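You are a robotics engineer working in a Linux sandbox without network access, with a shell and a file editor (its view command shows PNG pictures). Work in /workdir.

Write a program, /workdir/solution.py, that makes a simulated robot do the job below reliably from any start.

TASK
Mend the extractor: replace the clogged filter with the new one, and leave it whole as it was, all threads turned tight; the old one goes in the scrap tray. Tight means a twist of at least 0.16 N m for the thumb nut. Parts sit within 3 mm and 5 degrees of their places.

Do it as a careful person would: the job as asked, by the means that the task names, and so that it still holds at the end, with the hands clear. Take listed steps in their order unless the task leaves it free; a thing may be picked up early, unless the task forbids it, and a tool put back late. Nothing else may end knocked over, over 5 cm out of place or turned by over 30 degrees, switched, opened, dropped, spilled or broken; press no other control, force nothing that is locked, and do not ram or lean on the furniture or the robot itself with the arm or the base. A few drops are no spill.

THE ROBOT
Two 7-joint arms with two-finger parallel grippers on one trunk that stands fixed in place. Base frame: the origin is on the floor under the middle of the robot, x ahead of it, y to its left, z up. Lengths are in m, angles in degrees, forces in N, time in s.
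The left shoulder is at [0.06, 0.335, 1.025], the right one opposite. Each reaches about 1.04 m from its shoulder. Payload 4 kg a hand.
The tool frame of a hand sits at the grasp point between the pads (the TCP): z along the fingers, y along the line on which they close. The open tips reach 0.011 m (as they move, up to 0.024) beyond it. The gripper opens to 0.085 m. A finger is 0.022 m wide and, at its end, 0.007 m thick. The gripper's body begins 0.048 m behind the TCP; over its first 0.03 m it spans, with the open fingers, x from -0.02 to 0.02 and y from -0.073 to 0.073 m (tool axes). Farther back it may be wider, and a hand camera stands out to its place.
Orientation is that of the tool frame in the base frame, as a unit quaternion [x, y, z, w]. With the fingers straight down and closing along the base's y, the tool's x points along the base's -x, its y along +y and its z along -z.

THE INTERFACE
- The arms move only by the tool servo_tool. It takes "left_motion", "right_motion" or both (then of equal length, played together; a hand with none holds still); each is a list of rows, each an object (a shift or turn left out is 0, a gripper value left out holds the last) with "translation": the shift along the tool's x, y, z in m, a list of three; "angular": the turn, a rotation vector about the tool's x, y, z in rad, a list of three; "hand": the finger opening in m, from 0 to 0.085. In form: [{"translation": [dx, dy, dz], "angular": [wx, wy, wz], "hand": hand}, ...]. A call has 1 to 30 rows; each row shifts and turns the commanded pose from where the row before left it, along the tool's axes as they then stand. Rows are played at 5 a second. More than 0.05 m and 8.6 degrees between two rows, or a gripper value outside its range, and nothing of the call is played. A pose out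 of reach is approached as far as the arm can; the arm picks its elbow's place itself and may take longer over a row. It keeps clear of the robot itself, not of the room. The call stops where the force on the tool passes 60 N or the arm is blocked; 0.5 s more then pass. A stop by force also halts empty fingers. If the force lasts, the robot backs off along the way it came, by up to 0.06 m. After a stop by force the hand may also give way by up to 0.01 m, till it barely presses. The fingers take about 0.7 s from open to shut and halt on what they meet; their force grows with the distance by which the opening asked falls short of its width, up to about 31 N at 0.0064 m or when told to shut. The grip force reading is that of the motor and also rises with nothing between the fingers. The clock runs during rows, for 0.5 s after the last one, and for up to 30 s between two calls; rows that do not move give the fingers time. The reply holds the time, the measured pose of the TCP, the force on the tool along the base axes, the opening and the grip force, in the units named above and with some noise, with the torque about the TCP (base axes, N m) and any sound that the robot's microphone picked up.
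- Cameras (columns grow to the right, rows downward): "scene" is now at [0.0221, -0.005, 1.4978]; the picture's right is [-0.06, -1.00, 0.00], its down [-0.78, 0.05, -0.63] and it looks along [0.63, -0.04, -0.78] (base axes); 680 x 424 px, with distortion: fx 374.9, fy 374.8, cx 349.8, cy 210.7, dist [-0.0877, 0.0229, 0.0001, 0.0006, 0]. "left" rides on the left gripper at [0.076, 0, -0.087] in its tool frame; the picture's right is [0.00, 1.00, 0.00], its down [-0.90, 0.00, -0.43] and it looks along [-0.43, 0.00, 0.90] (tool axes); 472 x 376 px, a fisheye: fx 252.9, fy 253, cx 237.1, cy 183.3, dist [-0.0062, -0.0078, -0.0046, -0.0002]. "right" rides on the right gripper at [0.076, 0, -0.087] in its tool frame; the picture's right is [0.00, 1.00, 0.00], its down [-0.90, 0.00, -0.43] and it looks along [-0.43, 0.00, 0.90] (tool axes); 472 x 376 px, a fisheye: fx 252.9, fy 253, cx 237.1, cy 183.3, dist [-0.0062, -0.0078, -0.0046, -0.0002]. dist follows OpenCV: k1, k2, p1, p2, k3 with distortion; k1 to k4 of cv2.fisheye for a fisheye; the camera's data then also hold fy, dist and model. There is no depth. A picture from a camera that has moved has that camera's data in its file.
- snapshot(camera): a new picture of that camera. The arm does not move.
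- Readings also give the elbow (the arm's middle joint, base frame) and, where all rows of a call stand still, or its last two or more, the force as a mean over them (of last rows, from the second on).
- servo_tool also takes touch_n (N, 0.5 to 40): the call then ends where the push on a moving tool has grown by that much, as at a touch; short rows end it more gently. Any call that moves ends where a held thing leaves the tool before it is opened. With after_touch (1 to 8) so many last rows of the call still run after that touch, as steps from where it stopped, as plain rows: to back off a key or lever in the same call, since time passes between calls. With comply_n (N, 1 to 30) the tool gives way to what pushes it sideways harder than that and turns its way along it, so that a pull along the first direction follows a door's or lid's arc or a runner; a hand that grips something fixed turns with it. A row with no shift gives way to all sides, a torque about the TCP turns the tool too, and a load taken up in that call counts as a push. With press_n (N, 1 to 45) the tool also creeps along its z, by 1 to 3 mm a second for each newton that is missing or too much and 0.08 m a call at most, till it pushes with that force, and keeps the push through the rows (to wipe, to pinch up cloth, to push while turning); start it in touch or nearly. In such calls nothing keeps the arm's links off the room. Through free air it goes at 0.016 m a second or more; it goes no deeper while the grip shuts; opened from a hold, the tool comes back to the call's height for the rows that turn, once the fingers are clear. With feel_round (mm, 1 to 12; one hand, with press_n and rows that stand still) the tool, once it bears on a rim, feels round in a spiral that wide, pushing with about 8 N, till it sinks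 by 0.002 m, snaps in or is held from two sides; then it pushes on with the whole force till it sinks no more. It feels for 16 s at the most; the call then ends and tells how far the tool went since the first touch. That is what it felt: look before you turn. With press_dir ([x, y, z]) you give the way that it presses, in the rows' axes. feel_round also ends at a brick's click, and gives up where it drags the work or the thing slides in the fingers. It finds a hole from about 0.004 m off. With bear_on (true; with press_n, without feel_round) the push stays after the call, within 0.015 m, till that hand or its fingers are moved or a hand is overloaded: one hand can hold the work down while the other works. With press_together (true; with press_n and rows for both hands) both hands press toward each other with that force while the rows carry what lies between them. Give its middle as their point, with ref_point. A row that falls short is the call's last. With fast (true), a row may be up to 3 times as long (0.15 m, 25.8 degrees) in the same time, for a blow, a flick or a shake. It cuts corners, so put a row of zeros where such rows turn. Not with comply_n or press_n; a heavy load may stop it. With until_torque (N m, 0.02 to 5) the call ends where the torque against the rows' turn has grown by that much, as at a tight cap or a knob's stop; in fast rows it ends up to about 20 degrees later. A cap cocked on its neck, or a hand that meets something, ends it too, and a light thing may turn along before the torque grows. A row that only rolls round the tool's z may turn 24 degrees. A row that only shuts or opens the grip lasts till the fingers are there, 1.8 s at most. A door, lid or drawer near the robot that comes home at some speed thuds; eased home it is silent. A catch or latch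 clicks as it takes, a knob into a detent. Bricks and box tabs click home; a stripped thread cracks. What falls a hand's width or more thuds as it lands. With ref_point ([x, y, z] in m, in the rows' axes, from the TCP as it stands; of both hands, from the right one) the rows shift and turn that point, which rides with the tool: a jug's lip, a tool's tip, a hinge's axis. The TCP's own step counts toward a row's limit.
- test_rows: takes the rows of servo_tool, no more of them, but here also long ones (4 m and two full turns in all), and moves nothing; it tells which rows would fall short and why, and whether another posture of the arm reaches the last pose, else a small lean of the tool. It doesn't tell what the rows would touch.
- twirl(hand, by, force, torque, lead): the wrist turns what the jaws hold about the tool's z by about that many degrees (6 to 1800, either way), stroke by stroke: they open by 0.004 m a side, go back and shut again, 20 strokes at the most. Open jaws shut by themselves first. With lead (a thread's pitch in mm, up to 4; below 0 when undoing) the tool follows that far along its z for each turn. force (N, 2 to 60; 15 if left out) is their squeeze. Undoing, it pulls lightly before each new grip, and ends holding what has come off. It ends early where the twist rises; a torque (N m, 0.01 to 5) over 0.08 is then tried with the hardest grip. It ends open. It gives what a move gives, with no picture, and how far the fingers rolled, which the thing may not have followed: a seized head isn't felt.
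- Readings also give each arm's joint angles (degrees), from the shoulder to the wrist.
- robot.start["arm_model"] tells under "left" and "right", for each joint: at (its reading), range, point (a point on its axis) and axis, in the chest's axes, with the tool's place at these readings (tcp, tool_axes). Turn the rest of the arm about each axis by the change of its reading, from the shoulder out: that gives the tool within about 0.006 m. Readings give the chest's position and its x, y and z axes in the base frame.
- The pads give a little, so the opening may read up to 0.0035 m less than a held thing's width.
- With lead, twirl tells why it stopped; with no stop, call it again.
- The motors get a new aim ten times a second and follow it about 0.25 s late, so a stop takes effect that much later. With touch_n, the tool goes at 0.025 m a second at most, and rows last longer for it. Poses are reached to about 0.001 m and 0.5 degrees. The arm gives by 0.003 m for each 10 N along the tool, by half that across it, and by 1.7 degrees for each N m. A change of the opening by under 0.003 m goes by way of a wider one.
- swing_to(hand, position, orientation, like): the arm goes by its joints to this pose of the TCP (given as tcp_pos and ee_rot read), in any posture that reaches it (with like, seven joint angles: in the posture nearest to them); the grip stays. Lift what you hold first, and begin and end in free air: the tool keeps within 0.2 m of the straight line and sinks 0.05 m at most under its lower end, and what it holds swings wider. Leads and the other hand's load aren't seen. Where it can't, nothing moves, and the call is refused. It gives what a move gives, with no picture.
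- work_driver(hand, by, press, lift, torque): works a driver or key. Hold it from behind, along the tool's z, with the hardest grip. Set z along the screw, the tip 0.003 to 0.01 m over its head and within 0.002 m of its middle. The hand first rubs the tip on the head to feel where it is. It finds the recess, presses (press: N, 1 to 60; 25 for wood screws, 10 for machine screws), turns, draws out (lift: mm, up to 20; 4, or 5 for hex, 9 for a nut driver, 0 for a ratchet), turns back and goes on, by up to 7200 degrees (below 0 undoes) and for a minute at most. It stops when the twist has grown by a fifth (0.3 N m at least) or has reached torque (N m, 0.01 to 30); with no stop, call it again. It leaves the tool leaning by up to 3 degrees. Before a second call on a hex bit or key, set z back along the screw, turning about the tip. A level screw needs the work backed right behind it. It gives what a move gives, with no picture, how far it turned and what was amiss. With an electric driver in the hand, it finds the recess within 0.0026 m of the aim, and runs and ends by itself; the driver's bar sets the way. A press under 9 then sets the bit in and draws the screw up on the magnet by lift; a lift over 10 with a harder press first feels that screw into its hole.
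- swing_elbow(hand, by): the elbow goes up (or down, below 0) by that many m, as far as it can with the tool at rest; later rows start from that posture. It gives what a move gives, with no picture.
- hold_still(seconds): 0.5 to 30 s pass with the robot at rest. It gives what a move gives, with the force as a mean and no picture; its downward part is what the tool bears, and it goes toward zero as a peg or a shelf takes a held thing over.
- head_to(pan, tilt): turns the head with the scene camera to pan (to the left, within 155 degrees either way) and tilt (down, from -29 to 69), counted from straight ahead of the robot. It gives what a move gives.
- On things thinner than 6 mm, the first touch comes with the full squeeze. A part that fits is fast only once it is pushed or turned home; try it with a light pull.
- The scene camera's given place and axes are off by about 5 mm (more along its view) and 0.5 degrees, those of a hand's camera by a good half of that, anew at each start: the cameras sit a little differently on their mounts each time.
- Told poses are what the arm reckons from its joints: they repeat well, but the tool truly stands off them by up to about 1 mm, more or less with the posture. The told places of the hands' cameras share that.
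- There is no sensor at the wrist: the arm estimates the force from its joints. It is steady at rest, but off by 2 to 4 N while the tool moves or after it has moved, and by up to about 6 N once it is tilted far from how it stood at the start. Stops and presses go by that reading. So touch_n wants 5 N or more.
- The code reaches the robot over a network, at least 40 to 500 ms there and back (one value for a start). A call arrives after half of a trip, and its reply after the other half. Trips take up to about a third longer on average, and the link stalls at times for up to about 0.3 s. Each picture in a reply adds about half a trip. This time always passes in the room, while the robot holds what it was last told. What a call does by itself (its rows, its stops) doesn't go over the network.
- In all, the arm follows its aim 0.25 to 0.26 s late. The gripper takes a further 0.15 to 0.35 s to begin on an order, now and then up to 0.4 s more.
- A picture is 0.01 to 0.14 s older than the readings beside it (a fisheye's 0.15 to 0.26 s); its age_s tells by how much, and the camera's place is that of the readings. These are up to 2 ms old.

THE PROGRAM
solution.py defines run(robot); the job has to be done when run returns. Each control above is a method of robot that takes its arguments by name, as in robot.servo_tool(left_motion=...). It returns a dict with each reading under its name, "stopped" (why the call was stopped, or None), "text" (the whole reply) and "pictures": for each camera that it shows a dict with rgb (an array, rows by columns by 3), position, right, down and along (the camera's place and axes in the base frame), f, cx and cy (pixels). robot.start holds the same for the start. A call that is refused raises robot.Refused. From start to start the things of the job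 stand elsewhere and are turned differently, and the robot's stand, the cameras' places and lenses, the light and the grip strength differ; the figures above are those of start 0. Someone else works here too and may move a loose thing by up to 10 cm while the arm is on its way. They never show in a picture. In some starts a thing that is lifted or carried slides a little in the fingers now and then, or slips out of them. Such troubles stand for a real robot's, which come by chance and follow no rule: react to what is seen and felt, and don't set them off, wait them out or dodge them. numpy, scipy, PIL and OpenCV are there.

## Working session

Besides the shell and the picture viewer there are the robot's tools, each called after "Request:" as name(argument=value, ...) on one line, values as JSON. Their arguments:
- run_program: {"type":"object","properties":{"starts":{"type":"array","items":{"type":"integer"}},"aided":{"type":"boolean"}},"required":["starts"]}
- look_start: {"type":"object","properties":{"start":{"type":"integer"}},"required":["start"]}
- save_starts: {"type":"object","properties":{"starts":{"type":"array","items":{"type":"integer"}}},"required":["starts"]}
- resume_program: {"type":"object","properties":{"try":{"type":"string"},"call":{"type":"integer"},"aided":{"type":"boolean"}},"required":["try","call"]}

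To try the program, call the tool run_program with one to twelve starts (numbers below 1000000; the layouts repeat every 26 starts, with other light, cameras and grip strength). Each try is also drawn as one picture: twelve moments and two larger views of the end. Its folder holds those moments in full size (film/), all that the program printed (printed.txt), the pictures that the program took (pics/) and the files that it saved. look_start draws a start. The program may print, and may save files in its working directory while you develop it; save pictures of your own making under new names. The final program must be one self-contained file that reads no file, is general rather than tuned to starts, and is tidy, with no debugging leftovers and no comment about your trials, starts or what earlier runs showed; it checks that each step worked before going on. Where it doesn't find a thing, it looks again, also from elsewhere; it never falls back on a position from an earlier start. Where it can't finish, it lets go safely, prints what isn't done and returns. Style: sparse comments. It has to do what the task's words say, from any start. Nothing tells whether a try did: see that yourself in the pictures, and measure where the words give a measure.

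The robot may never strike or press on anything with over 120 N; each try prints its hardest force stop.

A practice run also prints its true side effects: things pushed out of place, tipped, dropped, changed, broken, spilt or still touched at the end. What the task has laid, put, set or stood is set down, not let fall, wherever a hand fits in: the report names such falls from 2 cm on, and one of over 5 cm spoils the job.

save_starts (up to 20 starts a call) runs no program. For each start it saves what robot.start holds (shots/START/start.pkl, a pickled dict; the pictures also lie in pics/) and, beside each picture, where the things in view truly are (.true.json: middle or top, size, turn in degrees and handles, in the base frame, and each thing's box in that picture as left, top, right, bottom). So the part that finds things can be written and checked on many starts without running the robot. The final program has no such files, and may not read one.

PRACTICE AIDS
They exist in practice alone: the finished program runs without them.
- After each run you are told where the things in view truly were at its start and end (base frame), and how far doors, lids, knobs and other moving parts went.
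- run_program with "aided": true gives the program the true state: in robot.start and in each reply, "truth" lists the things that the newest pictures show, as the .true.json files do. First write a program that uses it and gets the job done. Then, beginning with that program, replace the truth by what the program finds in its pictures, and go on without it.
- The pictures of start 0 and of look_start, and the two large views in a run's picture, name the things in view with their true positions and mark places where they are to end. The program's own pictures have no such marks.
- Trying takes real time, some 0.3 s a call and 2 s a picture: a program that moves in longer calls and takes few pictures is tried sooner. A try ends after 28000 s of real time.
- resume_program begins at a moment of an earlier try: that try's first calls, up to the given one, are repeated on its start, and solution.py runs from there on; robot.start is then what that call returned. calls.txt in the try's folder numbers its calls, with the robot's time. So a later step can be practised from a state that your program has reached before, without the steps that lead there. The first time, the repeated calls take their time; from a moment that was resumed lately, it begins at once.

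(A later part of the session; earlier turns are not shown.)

```bash
cd /workdir; sed -n 421,949p src/c_job.py
```

```text
            return np.linalg.norm(change.p) < 0.0015 and change.tilt < 3
        if self.pleats_kept(arm):
            return True
        # The dark filter's outline shows only against the bare bench.
        self.hover(arm, *self.parking(arm), arm.yaw)
        return False

    # -------- getting ready

    def survey(self):
        for pan in (0, 25, -25):
            view = self.overview(pan)
            for z in (0.82, 0.78, 0.86, 0.74, 0.90):
                starts = search(view, closed_extractor_edges, (0.65, 0), (0.25, 0.4), z, 0.003, range(0, 180, 4))
                found = max((fit(view, closed_extractor_edges, start, [0.01] * 3 + [0.003, 0.003, 0.1])
                             for start in starts), key=lambda f: f.score * f.seen)
                if found.score * found.seen > 0.62:
                    self.update(self.guard, found.pose)
                    self.table = found.pose.p[2] - HOUSING_HEIGHT - GUARD_THICKNESS
                    for part in (self.new, self.tray):
                        part.pose = self.sight(view, part, found.pose.p, (0.3, 0.55)) or part.pose
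                    if self.new.pose and self.tray.pose:
                        self.map_bench(view)
                        return True
        raise Setback('the extractor, the new filter and the scrap tray are not all to be seen')

    def map_bench(self, view):
        points, rgb, seen = view.plan(self.housing.pose.p, (0.3, 0.55), self.table, CELL)
        front = self.housing.pose.p + grid(np.linspace(-0.17, -0.11, 7), np.linspace(-0.12, 0.08, 11))
        front[:, 2] = self.table
        r, g, b = np.moveaxis((cv2.GaussianBlur(rgb, (0, 0), 0.8) + 1) / view.colour(front), -1, 0)
        bare = (r > 0.5) & (np.abs(g / r - 1) < 0.06) & (b < 1.05 * r)
        taped = (r > 0.7) & (g > 0.82 * r) & (b < 0.85 * g)
        free = cv2.medianBlur(np.uint8(seen & (bare | taped)), 3) > 0
        self.bench = points, free

    def calibrate(self, arm):
        """Find where the camera sits on the hand, from two looks at the guard half a turn apart."""
        for _ in range(2):
            before, looks = self.guard.pose.p, []
            for yaw in (arm.work_yaw + 180 * arm.sign, arm.work_yaw):
                self.travel(arm, arm.drawn_in(Pose([*before[:2], self.carry], down(yaw))), WIDE)
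                view = arm.look().without_fingers(arm.gap)
                starts = [start for z in before[2] + np.array([-0.007, 0, 0.007])
                          for start in search(view, guard_edges, before, (0.13, 0.13), z, 0.002, range(0, 180, 3))]
                found = max(best_fits(view, guard_edges, starts, [0.02, 0.02, 0.01, 0.005, 0.005, 0.2]), key=merit)
                if found.score < 0.62:
                    self.locate(arm, self.guard)
                    raise Setback('the guard is not where it was')
                looks.append((arm.tip.R, found.pose))
            (R1, first), (R2, second) = looks
            error = np.linalg.lstsq((R1 - R2)[:, :2], first.p - second.p, rcond=None)[0]
            if np.linalg.norm(error) > 0.014:
                raise Setback('the guard was moved')
            arm.camera_place[:2] -= error
            seen = second.level(second.p[2]).moved(-R2[:, :2] @ error)
            self.update(self.guard, seen)
            if flat(seen.p - before) < 0.04:
                break
        if not self.level_felt:
            self.feel_level(arm, before)
        level = self.table + HOUSING_HEIGHT + GUARD_THICKNESS
        arm.camera_place[2] += seen.p[2] - level
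        self.update(self.guard, seen.level(level))
        return True

    def feel_level(self, arm, scene_guard):
        """Touch a nut to learn the true height, and set the head camera's findings right by it."""
        top = min((nut.pose.p for nut in self.nuts), key=lambda p: flat(p - arm.shoulder))
        above = Pose(top + 0.014 * UP, down(arm.work_yaw))
        self.travel(arm, above, 0.0)
        arm.settle(above)
        if arm.feel_down(top[2] - 0.014, 5) < 0.003:
            raise Setback('no nut is felt where it was seen')
        level = arm.tip.p[2] - NUT_HEIGHT
        self.rise(arm)
        shift = np.r_[self.guard.pose.p[:2], level] - scene_guard
        self.table, self.level_felt = level - HOUSING_HEIGHT - GUARD_THICKNESS, True
        if flat(shift) < 0.03:
            self.scene_shift = shift
        shift = np.r_[self.scene_shift[:2], shift[2]]
        self.new.pose, self.tray.pose = self.new.pose.moved(shift), self.tray.pose.moved(shift)
        self.bench = self.bench[0] + shift, self.bench[1]

    # -------- picking and placing

    def free_spots(self, arm, part, lasting=True):
        """Points of the bench within the arm's reach and with room for a part, the best first."""
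        points, bare = self.bench
        edge = int(np.median([np.argmax(column) for column in bare.T if column.any()]))
        taken = np.zeros_like(bare)
        others = [(other.pose, other.half) for other in self.parts if other is not part and other.pose]
        if self.guard_spot is not None and part is not self.guard and lasting:
            others.append((self.guard.put_at(self.guard_spot, None), self.guard.half))
        for pose, half in others + [(Pose(pose.p), np.array([0.02, 0.02])) for pose in part.failed_places]:
            taken |= (box_distance(points.reshape(-1, 3), pose, half, 1, -1) < 0).reshape(bare.shape)

        def room(mask, half):
            kernel = np.ones(2 * np.rint(half[::-1] / CELL).astype(int) + 1)
            inside = cv2.erode(np.uint8(mask), kernel, borderValue=0)
            return cv2.distanceTransform(inside, cv2.DIST_L2, 3) * CELL

        inland = points[..., 0] - points[edge, 0, 0]
        if part in self.nuts:
            near, gap = self.stud(part), room(bare & ~taken, part.half)
            cost = 10 * np.maximum(0.033 - gap, 0) + np.maximum(0.16 - inland, 0)
            cost += 9 * ~self.nearest_arm(near).reaches(points)
        else:
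            near = self.housing.pose.p + [-0.1, 0.15 * arm.sign, 0]
            gap, overhang = room((bare | (inland < 1.5 * CELL)) & ~taken, part.half), part.half[1] - inland
            cost = 10 * np.maximum(0.025 - gap, 0) + 5 * np.maximum(overhang, 0) + 9 * (overhang > 0.04)
        cost = cost + np.linalg.norm(points[..., :2] - near[:2], axis=-1) + 9 * (gap < 0.011)
        cost += 9 * ~arm.reaches(points)
        points, cost = points[::2, ::2].reshape(-1, 3), cost[::2, ::2].ravel()
        for i in np.argsort(cost)[:min((cost < 9).sum(), 600)]:
            yield np.r_[points[i, :2], self.table]

    def placing(self, arm, target, turns, yaw=None):
        """The handiest pose of the hand that puts its load at target, turned by one of turns."""
        poses = [target.swivelled(turn) @ arm.held.inv() for turn in turns]
        yaw = arm.work_yaw if yaw is None else yaw
        return min(poses, key=lambda pose: self.awkwardness(arm, pose, arm.width + 0.02, arm.load, yaw))

    def turns(self, part):
        return range(0, 360, 15 if part in self.nuts else 180)

    def grasp(self, arm, part, bound_for):
        """The handiest grasp among those with which the hand reaches bound_for."""
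        options = []
        for pose, cost in part.grasps(part.pose):
            cost += self.awkwardness(arm, pose, part.width + 0.02, part, arm.work_yaw)
            if bound_for:
                ends = [bound_for.turned(turn) @ part.pose.inv() @ pose for turn in (0, 180)]
                cost += 0.3 * min(self.awkwardness(arm, end, 0.0, part, arm.work_yaw) for end in ends)
            options.append((cost, pose))
        _, pose = min(options, key=lambda option: option[0])
        if arm.overreach(pose) > 0.006:
            raise Setback(f'the {part.name} is out of reach')
        return pose

    def pick(self, arm, part, bound_for=None):
        """Take up a part that has just been located."""
        grasp = self.grasp(arm, part, bound_for)
        try:
            for _ in range(3):
                before = part.pose.p
                self.travel(arm, grasp.moved(part.approach()), part.width + 0.022)
                if not self.spot(arm, part):
                    raise Setback(f'the {part.name} is no longer there')
                grasp = self.grasp(arm, part, bound_for)
                if np.linalg.norm(part.pose.p - before) < 0.005:
                    break
            self.close_on(arm, part, grasp)
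        except Setback:
            part.failed_grasps.append(grasp)
            raise
        part.failed_grasps.clear()
        if not self.take_up(arm, part):
            raise Setback(f'the {part.name} is stuck')

    def close_on(self, arm, part, grasp):
        self.travel(arm, grasp.moved(part.approach()))
        arm.settle(grasp.moved(part.approach()))
        if part.pose.tilt > 3 and part not in self.nuts:
            arm.go(grasp, step=0.0025, touch_n=7)
        elif arm.feel_down(grasp.p[2], 7) > 0.004:
            raise Setback(f'the fingers do not get down beside the {part.name}')
        arm.grip(0.0)
        if not part.fills(arm.gap):
            arm.grip(part.width + 0.02)
            raise Setback(f'the fingers did not close on the {part.name}')

    def take_up(self, arm, part):
        """Lift what the fingers have closed on; if it holds fast, leave it."""
        arm.load, arm.width, arm.held = part, arm.gap, part.squared(arm.tip.inv() @ part.pose, arm.gap)
        part.fell, part.failed_places, start = False, [], arm.tip
        height, force = (0.012, 7) if part in self.nuts else (0.03, 12)
        if arm.go(start.moved(height * UP), step=0.004, touch_n=force):
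            arm.feel_down(start.p[2])
            self.release(arm)
            return False
        if part in self.nuts:
            arm.go(start.moved(0.038 * UP), step=0.02)
        elif part is not self.new:
            self.rise(arm)
        arm.look()
        self.measure_hold(arm)
        return True

    def release(self, arm):
        part, arm.load = arm.load, None
        part.pose = arm.tip @ arm.held
        arm.grip(arm.width + 0.013)

    def hover(self, arm, target, turns, yaw=None):
        self.travel(arm, self.placing(arm, target, turns, yaw).moved(0.035 * UP))
        arm.look()
        self.measure_hold(arm)

    def set_down(self, arm, target, turns):
        """Set the load down gently; tells whether it met its support at the right height."""
        part = arm.load
        self.hover(arm, target, turns)
        goal = self.placing(arm, target, turns, arm.yaw)
        goal.p[2] = max(goal.p[2], self.table + 0.011 * flat(goal.R[:, 2]))
        arm.go(goal.moved(0.02 * UP), step=0.02)
        if arm.feel_down(goal.p[2] - 0.004) > 0.008:
            return False
        self.release(arm)
        self.update(part, part.pose if target.tilt > 25 else part.pose.level(target.p[2]))
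        self.rise(arm)
        return True

    def parking(self, arm):
        """A place for the load. A nut that is not yet upright there needs room for the next grasp."""
        def handy(hand, pose):
            return self.awkwardness(hand, pose, part.width + 0.02, part, hand.heading(pose.R)) < 1.5

        part = arm.load
        sample = part.put_at(np.zeros(3), arm.held)
        if sample.tilt < 25:
            for spot in self.free_spots(arm, part):
                pose = self.placing(arm, sample.moved(spot), self.turns(part))
                if handy(arm, pose):
                    return sample.moved(spot), self.turns(part)
        else:
            own, grasps = self.nearest_arm(self.stud(part)), list(part.grasps(sample))
            least = min(cost for _, cost in grasps)
            grasps = [sample.inv() @ grasp for grasp, cost in grasps if cost < least + 1.5]
            for spot in self.free_spots(arm, part, lasting=False):
                for place in (sample.moved(spot).swivelled(turn) for turn in range(0, 360, 30)):
                    if handy(arm, place @ arm.held.inv()) and any(handy(own, place @ grasp) for grasp in grasps):
                        return place, [0]
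        raise Setback(f'there is no free place for the {part.name}')

    def put_aside(self, arm):
        part = arm.load
        for _ in range(3):
            place, turns = self.parking(arm)
            part.failed_places.append(place)
            if self.set_down(arm, place, turns):
                return
        raise Setback(f'the {part.name} does not get down onto the bench')

    def fit_onto(self, arm, base, place, drop, yaw=None):
        """Bring the load to its place on base, from drop above it, and let go once it is down."""
        part, misses = arm.load, 0

        def goal():
            target = base.pose.level(base.pose.p[2]) @ Pose(place)
            return self.placing(arm, target, self.turns(part), yaw)

        for _ in range(7):
            if arm.held.tilt < 130:
                raise Setback(f'the {part.name} is held too aslant')
            self.locate(arm, base)
            if base is self.guard and not self.guard_seated():
                raise Setback('the guard is no longer on the studs')
            if not self.hold_kept(arm):
                continue
            if arm.overreach(goal().moved(drop * UP)) > 0.007 or goal().p[2] < base.pose.p[2] - FILTER_SINK * (part is self.new):
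                raise Setback(f'the {part.name} is held too awkwardly')
            self.travel(arm, goal().moved((drop + 0.003) * UP))
            before, view = goal(), arm.look()
            if not self.hold_kept(arm):
                continue
            if base is self.guard and not (self.spot(arm, base, view) and flat(goal().p - before.p) < 0.003):
                continue
            arm.settle(goal().moved(drop * UP))
            z = goal().p[2]
            arm.feel_down(z - 0.003)
            for way in ({}, {'feel_round': 3}):
                if z + 0.0025 < arm.tip.p[2] < z + drop - 0.002:
                    arm.play([STILL] * 10, press_n=8, press_dir=(-UP @ arm.tip.R).tolist(), **way)
            if arm.tip.p[2] < z + 0.0025 and (part is not self.new or arm.look() and self.pleats_kept(arm)):
                self.release(arm)
                return
            misses += 1
            if misses == 3:
                break
        raise Setback(f'the {part.name} does not go into its place')

    # -------- the nuts

    def stud(self, nut):
        return self.housing.pose @ (nut.seat + GUARD_THICKNESS * UP)

    def nearest_arm(self, point):
        return min(self.arms, key=lambda arm: flat(point - arm.shoulder))

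    def find_nut(self, nut):
        """Find a loose nut. One that fell or strayed is set upright near its stud."""
        def arm_for(point):
            return own if own.reaches(point, 0.02) and point[1] * own.sign > -0.2 else self.nearest_arm(point)

        own = self.nearest_arm(self.stud(nut))
        for _ in range(6):
            self.locate(arm_for(nut.pose.p), nut)
            if flat(nut.pose.p - self.stud(nut)) < 0.006 and nut.pose.tilt < 25:
                nut.on_stud, nut.fell = True, False
                return
            if self.on_bench(nut) and own.reaches(nut.pose.p, 0.02) and not nut.fell:
                return
            nut.fell, arm = True, arm_for(nut.pose.p)
            self.pick(arm, nut)
            self.put_aside(arm)
        raise Setback('the thumb nut does not come to stand upright')

    def spot_on_stud(self, arm, nut):
        if not self.spot(arm, nut) or flat(nut.pose.p - self.stud(nut)) > 0.007:
            nut.on_stud, nut.fell = False, True
            raise Setback('the thumb nut is not seen on its stud')

    def round_nut(self, arm, nut, yaw, look):
        """Set the open fingers round a nut on its stud, upright and at this yaw."""
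        if arm.gap < NUT_OPEN - 0.004:
            arm.grip(NUT_OPEN)
        if abs(arm.yaw - yaw) > 10:
            arm.play(roll(arm.yaw - yaw) + [STILL])
        if look:
            self.spot_on_stud(arm, nut)
        arm.settle(Pose(nut.pose.p + nut.depth * UP, down(yaw)), 0.0008)

    def reach_nut(self, arm, nut):
        self.locate(arm, self.guard)
        yaw = arm.work_yaw if nut.pose.p[1] * arm.sign > self.guard.pose.p[1] * arm.sign else 3 * arm.work_yaw
        for _ in range(3):
            before = nut.pose.p
            above = Pose(before + 0.006 * UP, down(yaw))
            if arm.overreach(above) > 0.008:
                raise Setback('the thumb nut is out of reach')
            self.travel(arm, above, NUT_OPEN)
            self.spot_on_stud(arm, nut)
            if flat(nut.pose.p - before) < 0.004:
                break
        arm.settle(Pose(nut.pose.p + 0.004 * UP, down(yaw)), 0.0015)
        if arm.feel_down(nut.pose.p[2] + nut.depth, 7) > 0.004:
            raise Setback('the fingers do not get down beside the thumb nut')

    def follow_thread(self, nut, degrees):
        low = (self.guard.pose @ nut.seat)[2]
        nut.risen = np.clip(nut.pose.p[2] - low - PITCH * degrees / 360, 0, THREAD)
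        nut.pose = Pose([*nut.pose.p[:2], low + nut.risen])

    def unscrew(self, arm, nut):
        self.reach_nut(arm, nut)
        yaw, needed = arm.middle_yaw - STROKE / 2, int(360 * THREAD / PITCH / STROKE)
        for stroke in range(needed + 6):
            self.round_nut(arm, nut, yaw, stroke % 3 == 0)
            arm.play([SHUT] + roll(-STROKE, -PITCH * STROKE / 360) + [{'hand': NUT_OPEN}] + roll(STROKE))
            self.follow_thread(nut, -STROKE)
            if stroke >= needed:
                self.round_nut(arm, nut, arm.work_yaw, True)
                arm.grip(0.0)
                nut.on_stud = False
                if abs(arm.gap - nut.width) < 0.002 and self.take_up(arm, nut):
                    return
                nut.on_stud = True
        raise Setback('the thumb nut does not come off')

    def tighten(self, arm, nut):
        self.reach_nut(arm, nut)
        yaw = arm.middle_yaw + STROKE / 2
        for stroke in range(13):
            self.round_nut(arm, nut, yaw, stroke % 3 == 0)
            sink = PITCH * STROKE / 360 + 0.001 * (stroke == 0)
            firm = arm.play([SHUT] + roll(STROKE, sink), until_torque=TIGHT)
            self.follow_thread(nut, yaw - arm.yaw)
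            if firm or stroke > 7:
                self.round_nut(arm, nut, arm.middle_yaw + 60, True)
                stopped = arm.twirl(360, torque=TIGHT if stroke < 10 else 0.2, lead=1000 * PITCH)
                arm.grip(NUT_OPEN)
                if stopped and 'torque' in stopped:
                    return
                self.follow_thread(nut, 360)
        raise Setback('the thumb nut does not come tight')

    def nut_rise(self, arm, nut):
        """How far a nut stands above its seat, by touch."""
        top = self.guard.pose @ nut.seat
        above = Pose([*nut.pose.p[:2], top[2] + THREAD + 0.006], down(arm.yaw))
        arm.go(above, step=0.01)
        arm.grip(0.0)
        arm.feel_down(top[2] - 0.004, 5)
        rise = arm.tip.p[2] - top[2]
        self.rise(arm)
        return rise

    # -------- the steps; each tells whether its aim is seen to be reached

    def take_nut_off(self, nut):
        arm = self.nearest_arm(self.stud(nut))
        if self.guard_spot is None:
            self.guard_spot = next(self.free_spots(self.right, self.guard), None)
        if not nut.on_stud:
            self.find_nut(nut)
        if not nut.on_stud:
            return True
        self.unscrew(arm, nut)
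        self.put_aside(arm)
        return False

    def take_guard_off(self):
        arm = self.right
        self.locate(arm, self.guard)
        if self.on_bench(self.guard) and self.guard.pose.tilt < 3:
            self.guard_spot = None
            return True
        self.pick(arm, self.guard)
        self.put_aside(arm)
        return False

    def scrap_old_filter(self):
        arm = self.left
        self.old.pose = self.old.pose or self.filter_seat()
        self.locate(arm, self.old)
        if flat(self.old.pose.p - self.housing.pose.p) > 0.1:
            self.locate(arm, self.tray)
            corners = self.tray.pose.inv() @ self.old.pose @ self.old.outline()
            if (np.abs(corners[:, :2]) < self.tray.half).all() and corners[:, 2].max() < -0.006 and not self.old.fell:
                return True
        self.pick(arm, self.old)
        self.locate(arm, self.tray)
        floor = self.tray.pose.level(self.table + self.tray.height - TRAY_DEPTH + self.old.height)
        inward = floor.R[:, 0] * np.sign(floor.R[:, 0] @ (arm.shoulder - floor.p))
        if not self.set_down(arm, floor.moved(0.012 * inward), range(0, 360, 90)):
            raise Setback('the clogged filter does not get down into the tray')
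        return False

    def fit_new_filter(self):
        arm = self.right
        self.locate(arm, self.new)
        if self.new.is_at(self.filter_seat(), 0.001) and not self.new.fell:
            return True
        from_bench = self.on_bench(self.new)
        self.pick(arm, self.new, self.filter_seat())
        if from_bench:
            self.fit_onto(arm, self.housing, -FILTER_SINK * UP, FILTER_SINK + self.new.height + 0.02)
        else:
            self.put_aside(arm)
        return False

    def fit_guard(self):
        arm = self.right
        self.locate(arm, self.guard)
        if self.guard_seated() and not self.guard.fell:
            return True
        self.pick(arm, self.guard, self.housing.pose.moved(GUARD_THICKNESS * UP))
        self.fit_onto(arm, self.housing, GUARD_THICKNESS * UP, 0.023)
        return False

    def fit_nut(self, nut):
        arm = self.nearest_arm(self.stud(nut))
        if not self.guard_seated() and not self.fit_guard():
            return False
        if not nut.on_stud:
            self.find_nut(nut)
        if not nut.on_stud:
            self.pick(arm, nut)
            outward = self.stud(nut) - self.housing.pose.p
            yaw = arm.heading(down(np.degrees(np.arctan2(outward[1], outward[0]))))
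            self.fit_onto(arm, self.guard, nut.seat + THREAD * UP, 0.011, yaw)
            nut.on_stud, nut.risen = True, THREAD
        self.tighten(arm, nut)
        if self.nut_rise(arm, nut) < 0.002:
            return True
        self.unscrew(arm, nut)
        raise Setback('the thumb nut came tight before it was down')

    # -------- the whole

    def recover(self):
        """Empty the hands without letting anything fall, and lift them."""
        for arm in self.arms:
            for attempt in range(4):
                try:
                    if not arm.load and arm.gap < NUT_OPEN - 0.005:
                        arm.grip(min(arm.gap + 0.014, NUT_OPEN))
                    if arm.cramped:
                        self.rest(arm)
                    if arm.load and attempt < 2:
                        arm.grip(0.0)
                        self.put_aside(arm)
                    elif arm.load:
                        arm.load.fell = True
                        arm.feel_down(self.table)
                        self.release(arm)
                    self.rise(arm)
                    break
                except (Setback, self.robot.Refused) as trouble:
                    print(f'While clearing the {arm.side} hand: {trouble}')

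    def persist(self, aim, step, *arguments):
        for _ in range(8):
            try:
                if step(*arguments):
                    print(f'Done: {aim}.')
                    return True
            except (Setback, self.robot.Refused) as trouble:
                print(f'Trying to {aim}: {trouble}')
                self.recover()
        return False

    def steps(self):
        yield 'find the parts', self.survey
        first = min(self.arms, key=lambda arm: min(flat(nut.pose.p - arm.shoulder) for nut in self.nuts))
        for arm in sorted(self.arms, key=lambda arm: arm is not first):
            yield f'calibrate the {arm.side} camera', self.calibrate, arm
        self.nuts.sort(key=lambda nut: -nut.pose.p[1])
        for side, nut in zip(('left', 'right'), self.nuts):
            yield f'take off the {side} thumb nut', self.take_nut_off, nut
        yield 'take off the guard', self.take_guard_off
        yield 'put the clogged filter in the scrap tray', self.scrap_old_filter
        yield 'fit the new filter', self.fit_new_filter
        yield 'fit the guard', self.fit_guard
        for side, nut in zip(('right', 'left'), self.nuts[::-1]):
            yield f'fit and tighten the {side} thumb nut', self.fit_nut, nut
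        yield 'see that the clogged filter is still in the scrap tray', self.scrap_old_filter


def run(robot):
    job = Job(robot)
    for aim, *step in job.steps():
        if not job.persist(aim, *step):
            print(f'Not done: could not {aim}; the later steps are left undone too.')
            break
    job.recover()
    for arm in job.arms:
        job.persist(f'clear the {arm.side} hand', lambda: job.rest(arm) or True)
```

```bash
cd /workdir; cat dev/lg.sh; ls runs/023_start46; cat runs/023_start46/printed.txt | head -60; wc -l runs/023_start46/log.txt; grep -n "Trying\|Setback\|Done" runs/023_start46/log.txt | head -40
```

```text
#!/bin/bash
# lg.sh run from to [all]
awk -v a=$2 -v b=$3 '{n=substr($2,2)+0} n>=a&&n<=b' runs/$1/log.txt | if [ -n "$4" ]; then grep -v '  hold_'; else grep -v '  servo\|  hold_\| locate \| recover$'; fi | sed 's/^ *[0-9.]* //; s/  */ /g; s/true yaw/ty/; s/clogged filter/old/g; s/thumb nut/nut/g; s/stopped in row/row/; s/(left hand)//; s/(right hand)//' | cut -c1-${W:-150}
calls.txt
film
film.png
log.txt
pics
printed.txt
solution.py
views.pkl
Done: find the parts.
Done: calibrate the right camera.
Done: calibrate the left camera.
Done: take off the left thumb nut.
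Done: take off the right thumb nut.
Done: take off the guard.
Done: put the clogged filter in the scrap tray.
Trying to fit the new filter: the new filter slipped out of the fingers
Trying to fit the new filter: the fingers do not get down beside the new filter
Trying to fit the new filter: the fingers did not close on the new filter
Trying to fit the new filter: the fingers do not get down beside the new filter
Done: fit the new filter.
Done: fit the guard.
Done: fit and tighten the right thumb nut.
Done: fit and tighten the left thumb nut.
Done: see that the clogged filter is still in the scrap tray.
Done: clear the left hand.
Done: clear the right hand.
547 runs/023_start46/log.txt
205: 508.4 #204 !! fit_onto Setback('the new filter slipped out of the fingers')
224: 532.5 #219 !! pick Setback('the fingers do not get down beside the new filter')
248: 571.9 #239 !! pick Setback('the fingers did not close on the new filter')
266: 597.0 #253 !! pick Setback('the fingers do not get down beside the new filter')
```

```bash
cd /workdir; cat src/z_debug.py; for r in runs/023_*; do echo $r; grep -i "twirl" $r/log.txt | cut -c1-260; done
```

```text
import pickle, sys, traceback
_LOG = open('log.txt', 'w'); _S = {'t': 0, 'n': 0, 'truth': None, 'k': 0}
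def _w(*a): print('%6.1f #%d' % (_S['t'], _S['n']), *a, file=_LOG, flush=True)
def _mm(p): return np.round(np.asarray(p) * 1000, 1).tolist()
def _ps(p): return 'None' if p is None else '%s y%.1f t%.1f' % (_mm(p.p), p.yaw, p.tilt)
class _Robot:
    def __init__(s, r): s.r = r; s.start = r.start; s.Refused = r.Refused
    def __getattr__(s, name):
        def f(**kw):
            _S['n'] += 1
            if _S['t'] > 3500: raise SystemError('too long')
            rep = getattr(s.r, name)(**kw)
            _S['t'] = rep.get('clock', _S['t']); _S['truth'] = rep.get('truth') or _S['truth']
            if name != 'snapshot':
                side = kw.get('hand') or ('left' if 'left_motion' in kw else 'right' if 'right_motion' in kw else None)
                if side:
                    rows = kw.get(side + '_motion', [])
                    if rows != [STILL]:
                        tip = Pose(rep[side + '_tcp_pos'], Rotation.from_quat(rep[side + '_ee_rot']).as_matrix()) @ TIP
                        _w('   ', name[:5], side[0], len(rows), {k: v for k, v in kw.items() if 'motion' not in k and k not in ('hand', 'press_dir')} or '', _mm(tip.p), 'q3,7', rep[side + '_joint angles'][2], rep[side + '_joint angles'][6], 'f', rep[side + '_contact_force'], 'tz', rep[side + '_torque'][2], 'gap', rep[side + '_finger_gap'], rep[side + '_grip_force'], (rep['stopped'] or '').replace('the force on the tool changed by as much as was asked', 'touch').split('; the commanded')[0], [(k, v) for k, v in rep.items() if not k.startswith(('left_', 'right_', 'chest', 'head', 'text', 'stopped', 'clock', 'truth', 'pictures', 'left joints', 'right joints', 'stops so'))] or '')
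            return rep
        return f
_NAMES = {'extractor': 'fume extractor', 'guard': 'filter guard'}
_TOP = {'extractor': 0.031, 'guard': -0.008, 'clogged filter': 0.0, 'new filter': 0.0, 'thumb nut': 0.009, 'scrap tray': 0.015}
def _err(part, pose):
    T = [t for t in _S['truth'] or [] if t['name'] == _NAMES.get(part.name, part.name)]
    if not T or pose is None: return ''
    t = min(T, key=lambda t: flat(pose.p - t['centre']))
    return 'ERR %s true yaw %s tilt %s' % (_mm(pose.p - t['centre'] - _TOP[part.name] * pose.R[:, 2]), t['yaw'], t.get('tilt'))
_fits = []
_fit0 = fit
def fit(*a, **k):
    f = _fit0(*a, **k); _fits.append(f); return f
def _dump(tag, view, **k):
    pickle.dump(dict(n=_S['n'], p=view.camera.p, R=view.camera.R, **k), open('views.pkl', 'ab'))
_sight0 = Job.sight
def _sight(s, view, part, middle, half, *more):
    state = dict(parts=[(None if q.pose is None else (q.pose.p, q.pose.R), q.fell, getattr(q, 'on_stud', None)) for q in s.parts], index=s.parts.index(part), args=(middle, half, *more), open=np.packbits(view.open > 0), truth=_S['truth'])
    n0 = len(_fits) if _S['k'] else 0; del _fits[n0:]; _S['k'] += 1
    try: pose = _sight0(s, view, part, middle, half, *more)
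    finally: _S['k'] -= 1
    top = sorted(_fits, key=lambda f: -f.score); mine = [f for f in _fits if pose is not None and np.allclose(f.pose.p, pose.p)]
    _w('  sight', part.name, _ps(pose), ['%.2f/%.2f' % (f.score, f.seen) for f in mine[:1]], 'others', ['%.2f' % f.score for f in top if pose is None or flat(f.pose.p - pose.p) > 0.002 or abs(wrap(f.pose.yaw - pose.yaw, 180)) > 5][:2], len(_fits), _err(part, pose))
    if _S['k']: del _fits[n0:]
    _dump('sight', view, part=part.name, last=None if part.pose is None else (part.pose.p, part.pose.R), table=s.table, got=None if pose is None else (pose.p, pose.R), **state)
    return pose
Job.sight = _sight
_hold0 = Job.measure_hold
def _hold(s, arm):
    view = arm.view
    del _fits[:]; before = arm.tip @ arm.held
    _dump('hold', view, part=arm.load.name, tip=(arm.tip.p, arm.tip.R), held=(arm.held.p, arm.held.R), gap=arm.gap, truth=_S['truth'])
    try: _hold0(s, arm)
    finally:
        now = arm.tip @ arm.held
        _w('  hold', arm.load.name, 'change', _mm((now.p - before.p) @ arm.tip.R), np.round(np.degrees(to_vec(now.R @ before.R.T) @ arm.tip.R), 1).tolist(), '%.2f' % max(f.score for f in _fits), len(_fits), _ps(now), _err(arm.load, now))
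Job.measure_hold = _hold
_kept0 = Job.pleats_kept
_corr0 = np.corrcoef
def _kept(s, arm):
    _dump('hold', arm.view, part=arm.load.name, tip=(arm.tip.p, arm.tip.R), held=(arm.held.p, arm.held.R), gap=arm.gap, truth=_S['truth'])
    m = []
    def corr(*a): c = _corr0(*a); m.append(c[0, 1]); return c
    np.corrcoef = corr
    k = _kept0(s, arm); np.corrcoef = _corr0
    _w('  pleats', k, np.round(m[8:11], 2), 'max %.2f' % max(m), _ps(arm.tip @ arm.held), _err(arm.load, arm.tip @ arm.held))
    return k
Job.pleats_kept = _kept
def _trace(name):
    f0 = getattr(Job, name)
    def f(s, *a, **k):
        _w(name, *[getattr(x, 'name', None) or getattr(x, 'side', None) or (_ps(x) if isinstance(x, Pose) else '') for x in a])
        try: r = f0(s, *a, **k)
        except Exception as e:
            if not getattr(e, 'told', 0): _w('!!', name, repr(e)); e.told = 1
            raise
        if name == 'calibrate': _w('  camera', _mm(a[0].camera_place), 'table', s.table, 'shift', _mm(s.scene_shift), _ps(s.guard.pose))
        if name in ('nut_rise',): _w('  ->', name, r)
        return r
    setattr(Job, name, f)
for _n in 'survey calibrate feel_level locate pick take_up release hover set_down fit_onto unscrew tighten nut_rise recover find_nut'.split(): _trace(_n)
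_run0 = run
def run(robot):
    try: _run0(_Robot(robot))
    except Exception: _w(traceback.format_exc()); raise
runs/023_start12
 734.9 #322     twirl r 0 {'by': 360, 'force': 30, 'torque': 0.25, 'lead': 1.0} [596.0, -179.6, 826.4] q3,7 -52.5 35.1 f [0.4, -0.4, -0.2] tz -0.07 gap 0.0384 0.0 the twist at the wrist rose to the torque asked for [('fingers rolled', 1.0), ('strokes', 2)]
 947.3 #407     twirl r 0 {'by': 360, 'force': 30, 'torque': 0.25, 'lead': 1.0} [597.5, -33.4, 826.6] q3,7 -44.5 34.3 f [0.5, 0.6, 0.3] tz 0.08 gap 0.0384 0.1 the twist at the wrist rose to the torque asked for [('fingers rolled', 1.0), ('strokes', 2)]
runs/023_start13
 764.8 #314     twirl r 0 {'by': 360, 'force': 30, 'torque': 0.25, 'lead': 1.0} [649.1, -78.8, 827.3] q3,7 -54.7 40.3 f [-0.6, 0.6, 0.3] tz 0.01 gap 0.0384 0.1 the twist at the wrist rose to the torque asked for [('fingers rolled', 1.0), ('strokes', 2)]
 981.5 #400     twirl l 0 {'by': 360, 'force': 30, 'torque': 0.25, 'lead': 1.0} [648.4, 68.3, 827.7] q3,7 42.4 -32.0 f [-1.4, -1.4, 0.0] tz -0.05 gap 0.0384 0.1 the twist at the wrist rose to the torque asked for [('fingers rolled', 1.0), ('strokes', 2)]
runs/023_start21
 813.7 #348     twirl r 0 {'by': 360, 'force': 30, 'torque': 0.25, 'lead': 1.0} [594.3, -129.9, 827.1] q3,7 -51.3 40.8 f [-0.1, -0.4, 0.4] tz 0.16 gap 0.0381 0.1 the twist at the wrist rose to the torque asked for [('fingers rolled', 0.0), ('strokes', 2)]
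 950.4 #412     twirl l 0 {'by': 360, 'force': 30, 'torque': 0.25, 'lead': 1.0} [597.2, 14.7, 832.5] q3,7 -32.2 104.2 f [0.0, -0.3, -0.2] tz -0.03 gap 0.0384 0.0  [('fingers rolled', 360.0), ('strokes', 3)]
1048.5 #442     twirl l 0 {'by': 360, 'force': 30, 'torque': 0.25, 'lead': 1.0} [597.6, 15.2, 828.5] q3,7 3.2 -47.9 f [-1.5, -0.2, -0.7] tz -0.09 gap 0.0384 0.0 the twist at the wrist rose to the torque asked for [('fingers rolled', 11.0), ('strokes', 2)]
runs/023_start29
 695.9 #311     twirl r 0 {'by': 360, 'force': 30, 'torque': 0.25, 'lead': 1.0} [698.0, -77.8, 827.5] q3,7 -38.6 52.0 f [-1.3, -0.1, -1.3] tz -0.06 gap 0.0384 0.2 the twist at the wrist rose to the torque asked for [('fingers rolled', 2.0), ('strokes', 2)]
 886.8 #392     twirl l 0 {'by': 360, 'force': 30, 'torque': 0.25, 'lead': 1.0} [697.9, 67.7, 827.2] q3,7 42.2 -36.1 f [0.7, -1.6, -2.0] tz -0.14 gap 0.0384 0.0 the twist at the wrist rose to the torque asked for [('fingers rolled', 2.0), ('strokes', 2)]
runs/023_start35
 784.5 #309     twirl r 0 {'by': 360, 'force': 30, 'torque': 0.25, 'lead': 1.0} [647.0, -127.4, 826.6] q3,7 -61.7 41.4 f [0.9, -1.9, 3.0] tz -0.08 gap 0.0382 0.1 the twist at the wrist rose to the torque asked for [('fingers rolled', 1.0), ('strokes', 2)]
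 956.9 #373     twirl l 0 {'by': 360, 'force': 30, 'torque': 0.25, 'lead': 1.0} [646.3, 18.0, 829.1] q3,7 -9.0 118.1 f [1.7, -0.7, 1.9] tz 0.08 gap 0.0382 0.0  [('fingers rolled', 360.0), ('strokes', 3)]
1004.0 #383     twirl l 0 {'by': 360, 'force': 30, 'torque': 0.25, 'lead': 1.0} [646.5, 17.9, 828.6] q3,7 -6.0 119.8 f [0.1, 0.3, 2.1] tz 0.18 gap 0.0389 0.1  [('fingers rolled', 360.0), ('strokes', 3)]
1036.1 #392     twirl l 0 {'by': 360, 'force': 30, 'torque': 0.25, 'lead': 1.0} [647.3, 18.9, 827.0] q3,7 52.6 -31.7 f [1.4, -0.9, 0.9] tz 0.06 gap 0.0382 0.0 the twist at the wrist rose to the torque asked for [('fingers rolled', 1.0), ('strokes', 2)]
runs/023_start40
 810.2 #328     twirl r 0 {'by': 360, 'force': 30, 'torque': 0.25, 'lead': 1.0} [696.8, -129.6, 824.5] q3,7 -47.5 52.5 f [-0.9, 0.7, 0.2] tz -0.1 gap 0.0385 0.0 the twist at the wrist rose to the torque asked for [('fingers rolled', 2.0), ('strokes', 2)]
1016.2 #406     twirl l 0 {'by': 360, 'force': 30, 'torque': 0.25, 'lead': 1.0} [697.5, 18.2, 825.1] q3,7 37.2 -47.9 f [1.4, -1.4, 0.4] tz 0.01 gap 0.0385 0.0 the twist at the wrist rose to the torque asked for [('fingers rolled', 1.0), ('strokes', 2)]
runs/023_start41
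 812.1 #317     twirl r 0 {'by': 360, 'force': 30, 'torque': 0.25, 'lead': 1.0} [697.8, -129.0, 826.8] q3,7 -43.6 55.5 f [0.0, -0.8, -0.5] tz -0.12 gap 0.0382 0.1 the twist at the wrist rose to the torque asked for [('fingers rolled', 1.0), ('strokes', 2)]
1040.1 #399     twirl l 0 {'by': 360, 'force': 30, 'torque': 0.25, 'lead': 1.0} [698.0, 17.5, 826.5] q3,7 37.1 -46.7 f [1.7, 2.0, 1.3] tz -0.23 gap 0.0382 0.2 the twist at the wrist rose to the torque asked for [('fingers rolled', 2.0), ('strokes', 2)]
runs/023_start42
 771.4 #316     twirl l 0 {'by': 360, 'force': 30, 'torque': 0.25, 'lead': 1.0} [697.9, 22.3, 826.7] q3,7 16.9 19.9 f [0.1, 0.0, 0.3] tz 0.24 gap 0.0392 0.1 the twist at the wrist rose to the torque asked for [('fingers rolled', 297.0), ('strokes', 4)]
 964.1 #391     twirl l 0 {'by': 360, 'force': 30, 'torque': 0.25, 'lead': 1.0} [697.9, 169.1, 827.6] q3,7 -21.9 126.5 f [0.7, 0.9, -1.3] tz 0.01 gap 0.0385 0.0  [('fingers rolled', 360.0), ('strokes', 3)]
 989.7 #399     twirl l 0 {'by': 360, 'force': 30, 'torque': 0.25, 'lead': 1.0} [697.9, 169.0, 827.6] q3,7 18.3 -29.6 f [-0.3, 1.2, 0.3] tz -0.01 gap 0.0385 0.1 the twist at the wrist rose to the torque asked for [('fingers rolled', 2.0), ('strokes', 2)]
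runs/023_start43
 660.0 #298     twirl r 0 {'by': 360, 'force': 30, 'torque': 0.25, 'lead': 1.0} [698.1, -77.9, 831.5] q3,7 5.6 -109.7 f [0.6, 0.9, 1.3] tz 0.17 gap 0.0385 0.1  [('fingers rolled', 360.0), ('strokes', 3)]
 768.5 #329     twirl r 0 {'by': 360, 'force': 30, 'torque': 0.25, 'lead': 1.0} [698.8, -78.8, 826.9] q3,7 16.3 -51.5 f [-0.2, 1.2, 1.0] tz 0.12 gap 0.0392 0.1 the twist at the wrist rose to the torque asked for [('fingers rolled', 176.0), ('strokes', 3)]
 956.7 #406     twirl l 0 {'by': 360, 'force': 30, 'torque': 0.25, 'lead': 1.0} [696.6, 67.5, 827.1] q3,7 40.2 -38.4 f [1.2, 0.0, 0.1] tz 0.14 gap 0.0385 0.2 the twist at the wrist rose to the torque asked for [('fingers rolled', 0.0), ('strokes', 2)]
runs/023_start46
 963.1 #424     twirl r 0 {'by': 360, 'force': 30, 'torque': 0.25, 'lead': 1.0} [647.8, -78.1, 826.5] q3,7 -51.4 32.2 f [1.0, -1.8, -1.3] tz 0.02 gap 0.0384 0.0 the twist at the wrist rose to the torque asked for [('fingers rolled', 1.0), ('strokes', 2)]
1179.3 #509     twirl l 0 {'by': 360, 'force': 30, 'torque': 0.25, 'lead': 1.0} [648.8, 69.1, 828.6] q3,7 51.6 -24.4 f [-0.8, 1.1, 0.8] tz 0.06 gap 0.0384 0.1 the twist at the wrist rose to the torque asked for [('fingers rolled', 2.0), ('strokes', 2)]
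runs/023_start49
 733.3 #312     twirl l 0 {'by': 360, 'force': 30, 'torque': 0.25, 'lead': 1.0} [698.2, 21.7, 830.1] q3,7 -6.4 122.6 f [1.4, 0.2, -0.5] tz 0.12 gap 0.0383 0.0  [('fingers rolled', 360.0), ('strokes', 3)]
 771.5 #321     twirl l 0 {'by': 360, 'force': 30, 'torque': 0.25, 'lead': 1.0} [697.7, 21.3, 829.1] q3,7 -22.3 120.2 f [0.5, -1.7, 0.8] tz 0.17 gap 0.0389 0.1  [('fingers rolled', 360.0), ('strokes', 3)]
 819.8 #337     twirl l 0 {'by': 360, 'force': 30, 'torque': 0.25, 'lead': 1.0} [697.9, 21.3, 828.5] q3,7 -24.8 24.2 f [1.0, -0.4, 0.6] tz 0.26 gap 0.0383 0.1 the twist at the wrist rose to the torque asked for [('fingers rolled', 138.0), ('strokes', 3)]
 923.9 #391     twirl l 0 {'by': 360, 'force': 30, 'torque': 0.25, 'lead': 1.0} [698.4, 167.6, 834.0] q3,7 -28.6 124.3 f [1.1, -0.6, 0.4] tz 0.19 gap 0.0389 0.0  [('fingers rolled', 360.0), ('strokes', 3)]
1041.9 #426     twirl l 0 {'by': 360, 'force': 30, 'torque': 0.25, 'lead': 1.0} [698.8, 168.2, 827.9] q3,7 0.6 -42.8 f [2.5, -1.4, -0.9] tz 0.16 gap 0.0383 0.0 the twist at the wrist rose to the torque asked for [('fingers rolled', 0.0), ('strokes', 2)]
runs/023_start51
 698.9 #306     twirl r 0 {'by': 360, 'force': 30, 'torque': 0.25, 'lead': 1.0} [698.2, -178.1, 827.9] q3,7 -48.9 55.4 f [-0.1, -0.1, -0.5] tz -0.06 gap 0.038 0.2 the twist at the wrist rose to the torque asked for [('fingers rolled', 1.0), ('strokes', 2)]
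 910.9 #392     twirl r 0 {'by': 360, 'force': 30, 'torque': 0.25, 'lead': 1.0} [696.8, -30.9, 827.0] q3,7 -29.6 56.0 f [-0.1, 1.5, -0.6] tz -0.16 gap 0.038 0.0 the twist at the wrist rose to the torque asked for [('fingers rolled', 2.0), ('strokes', 2)]
```

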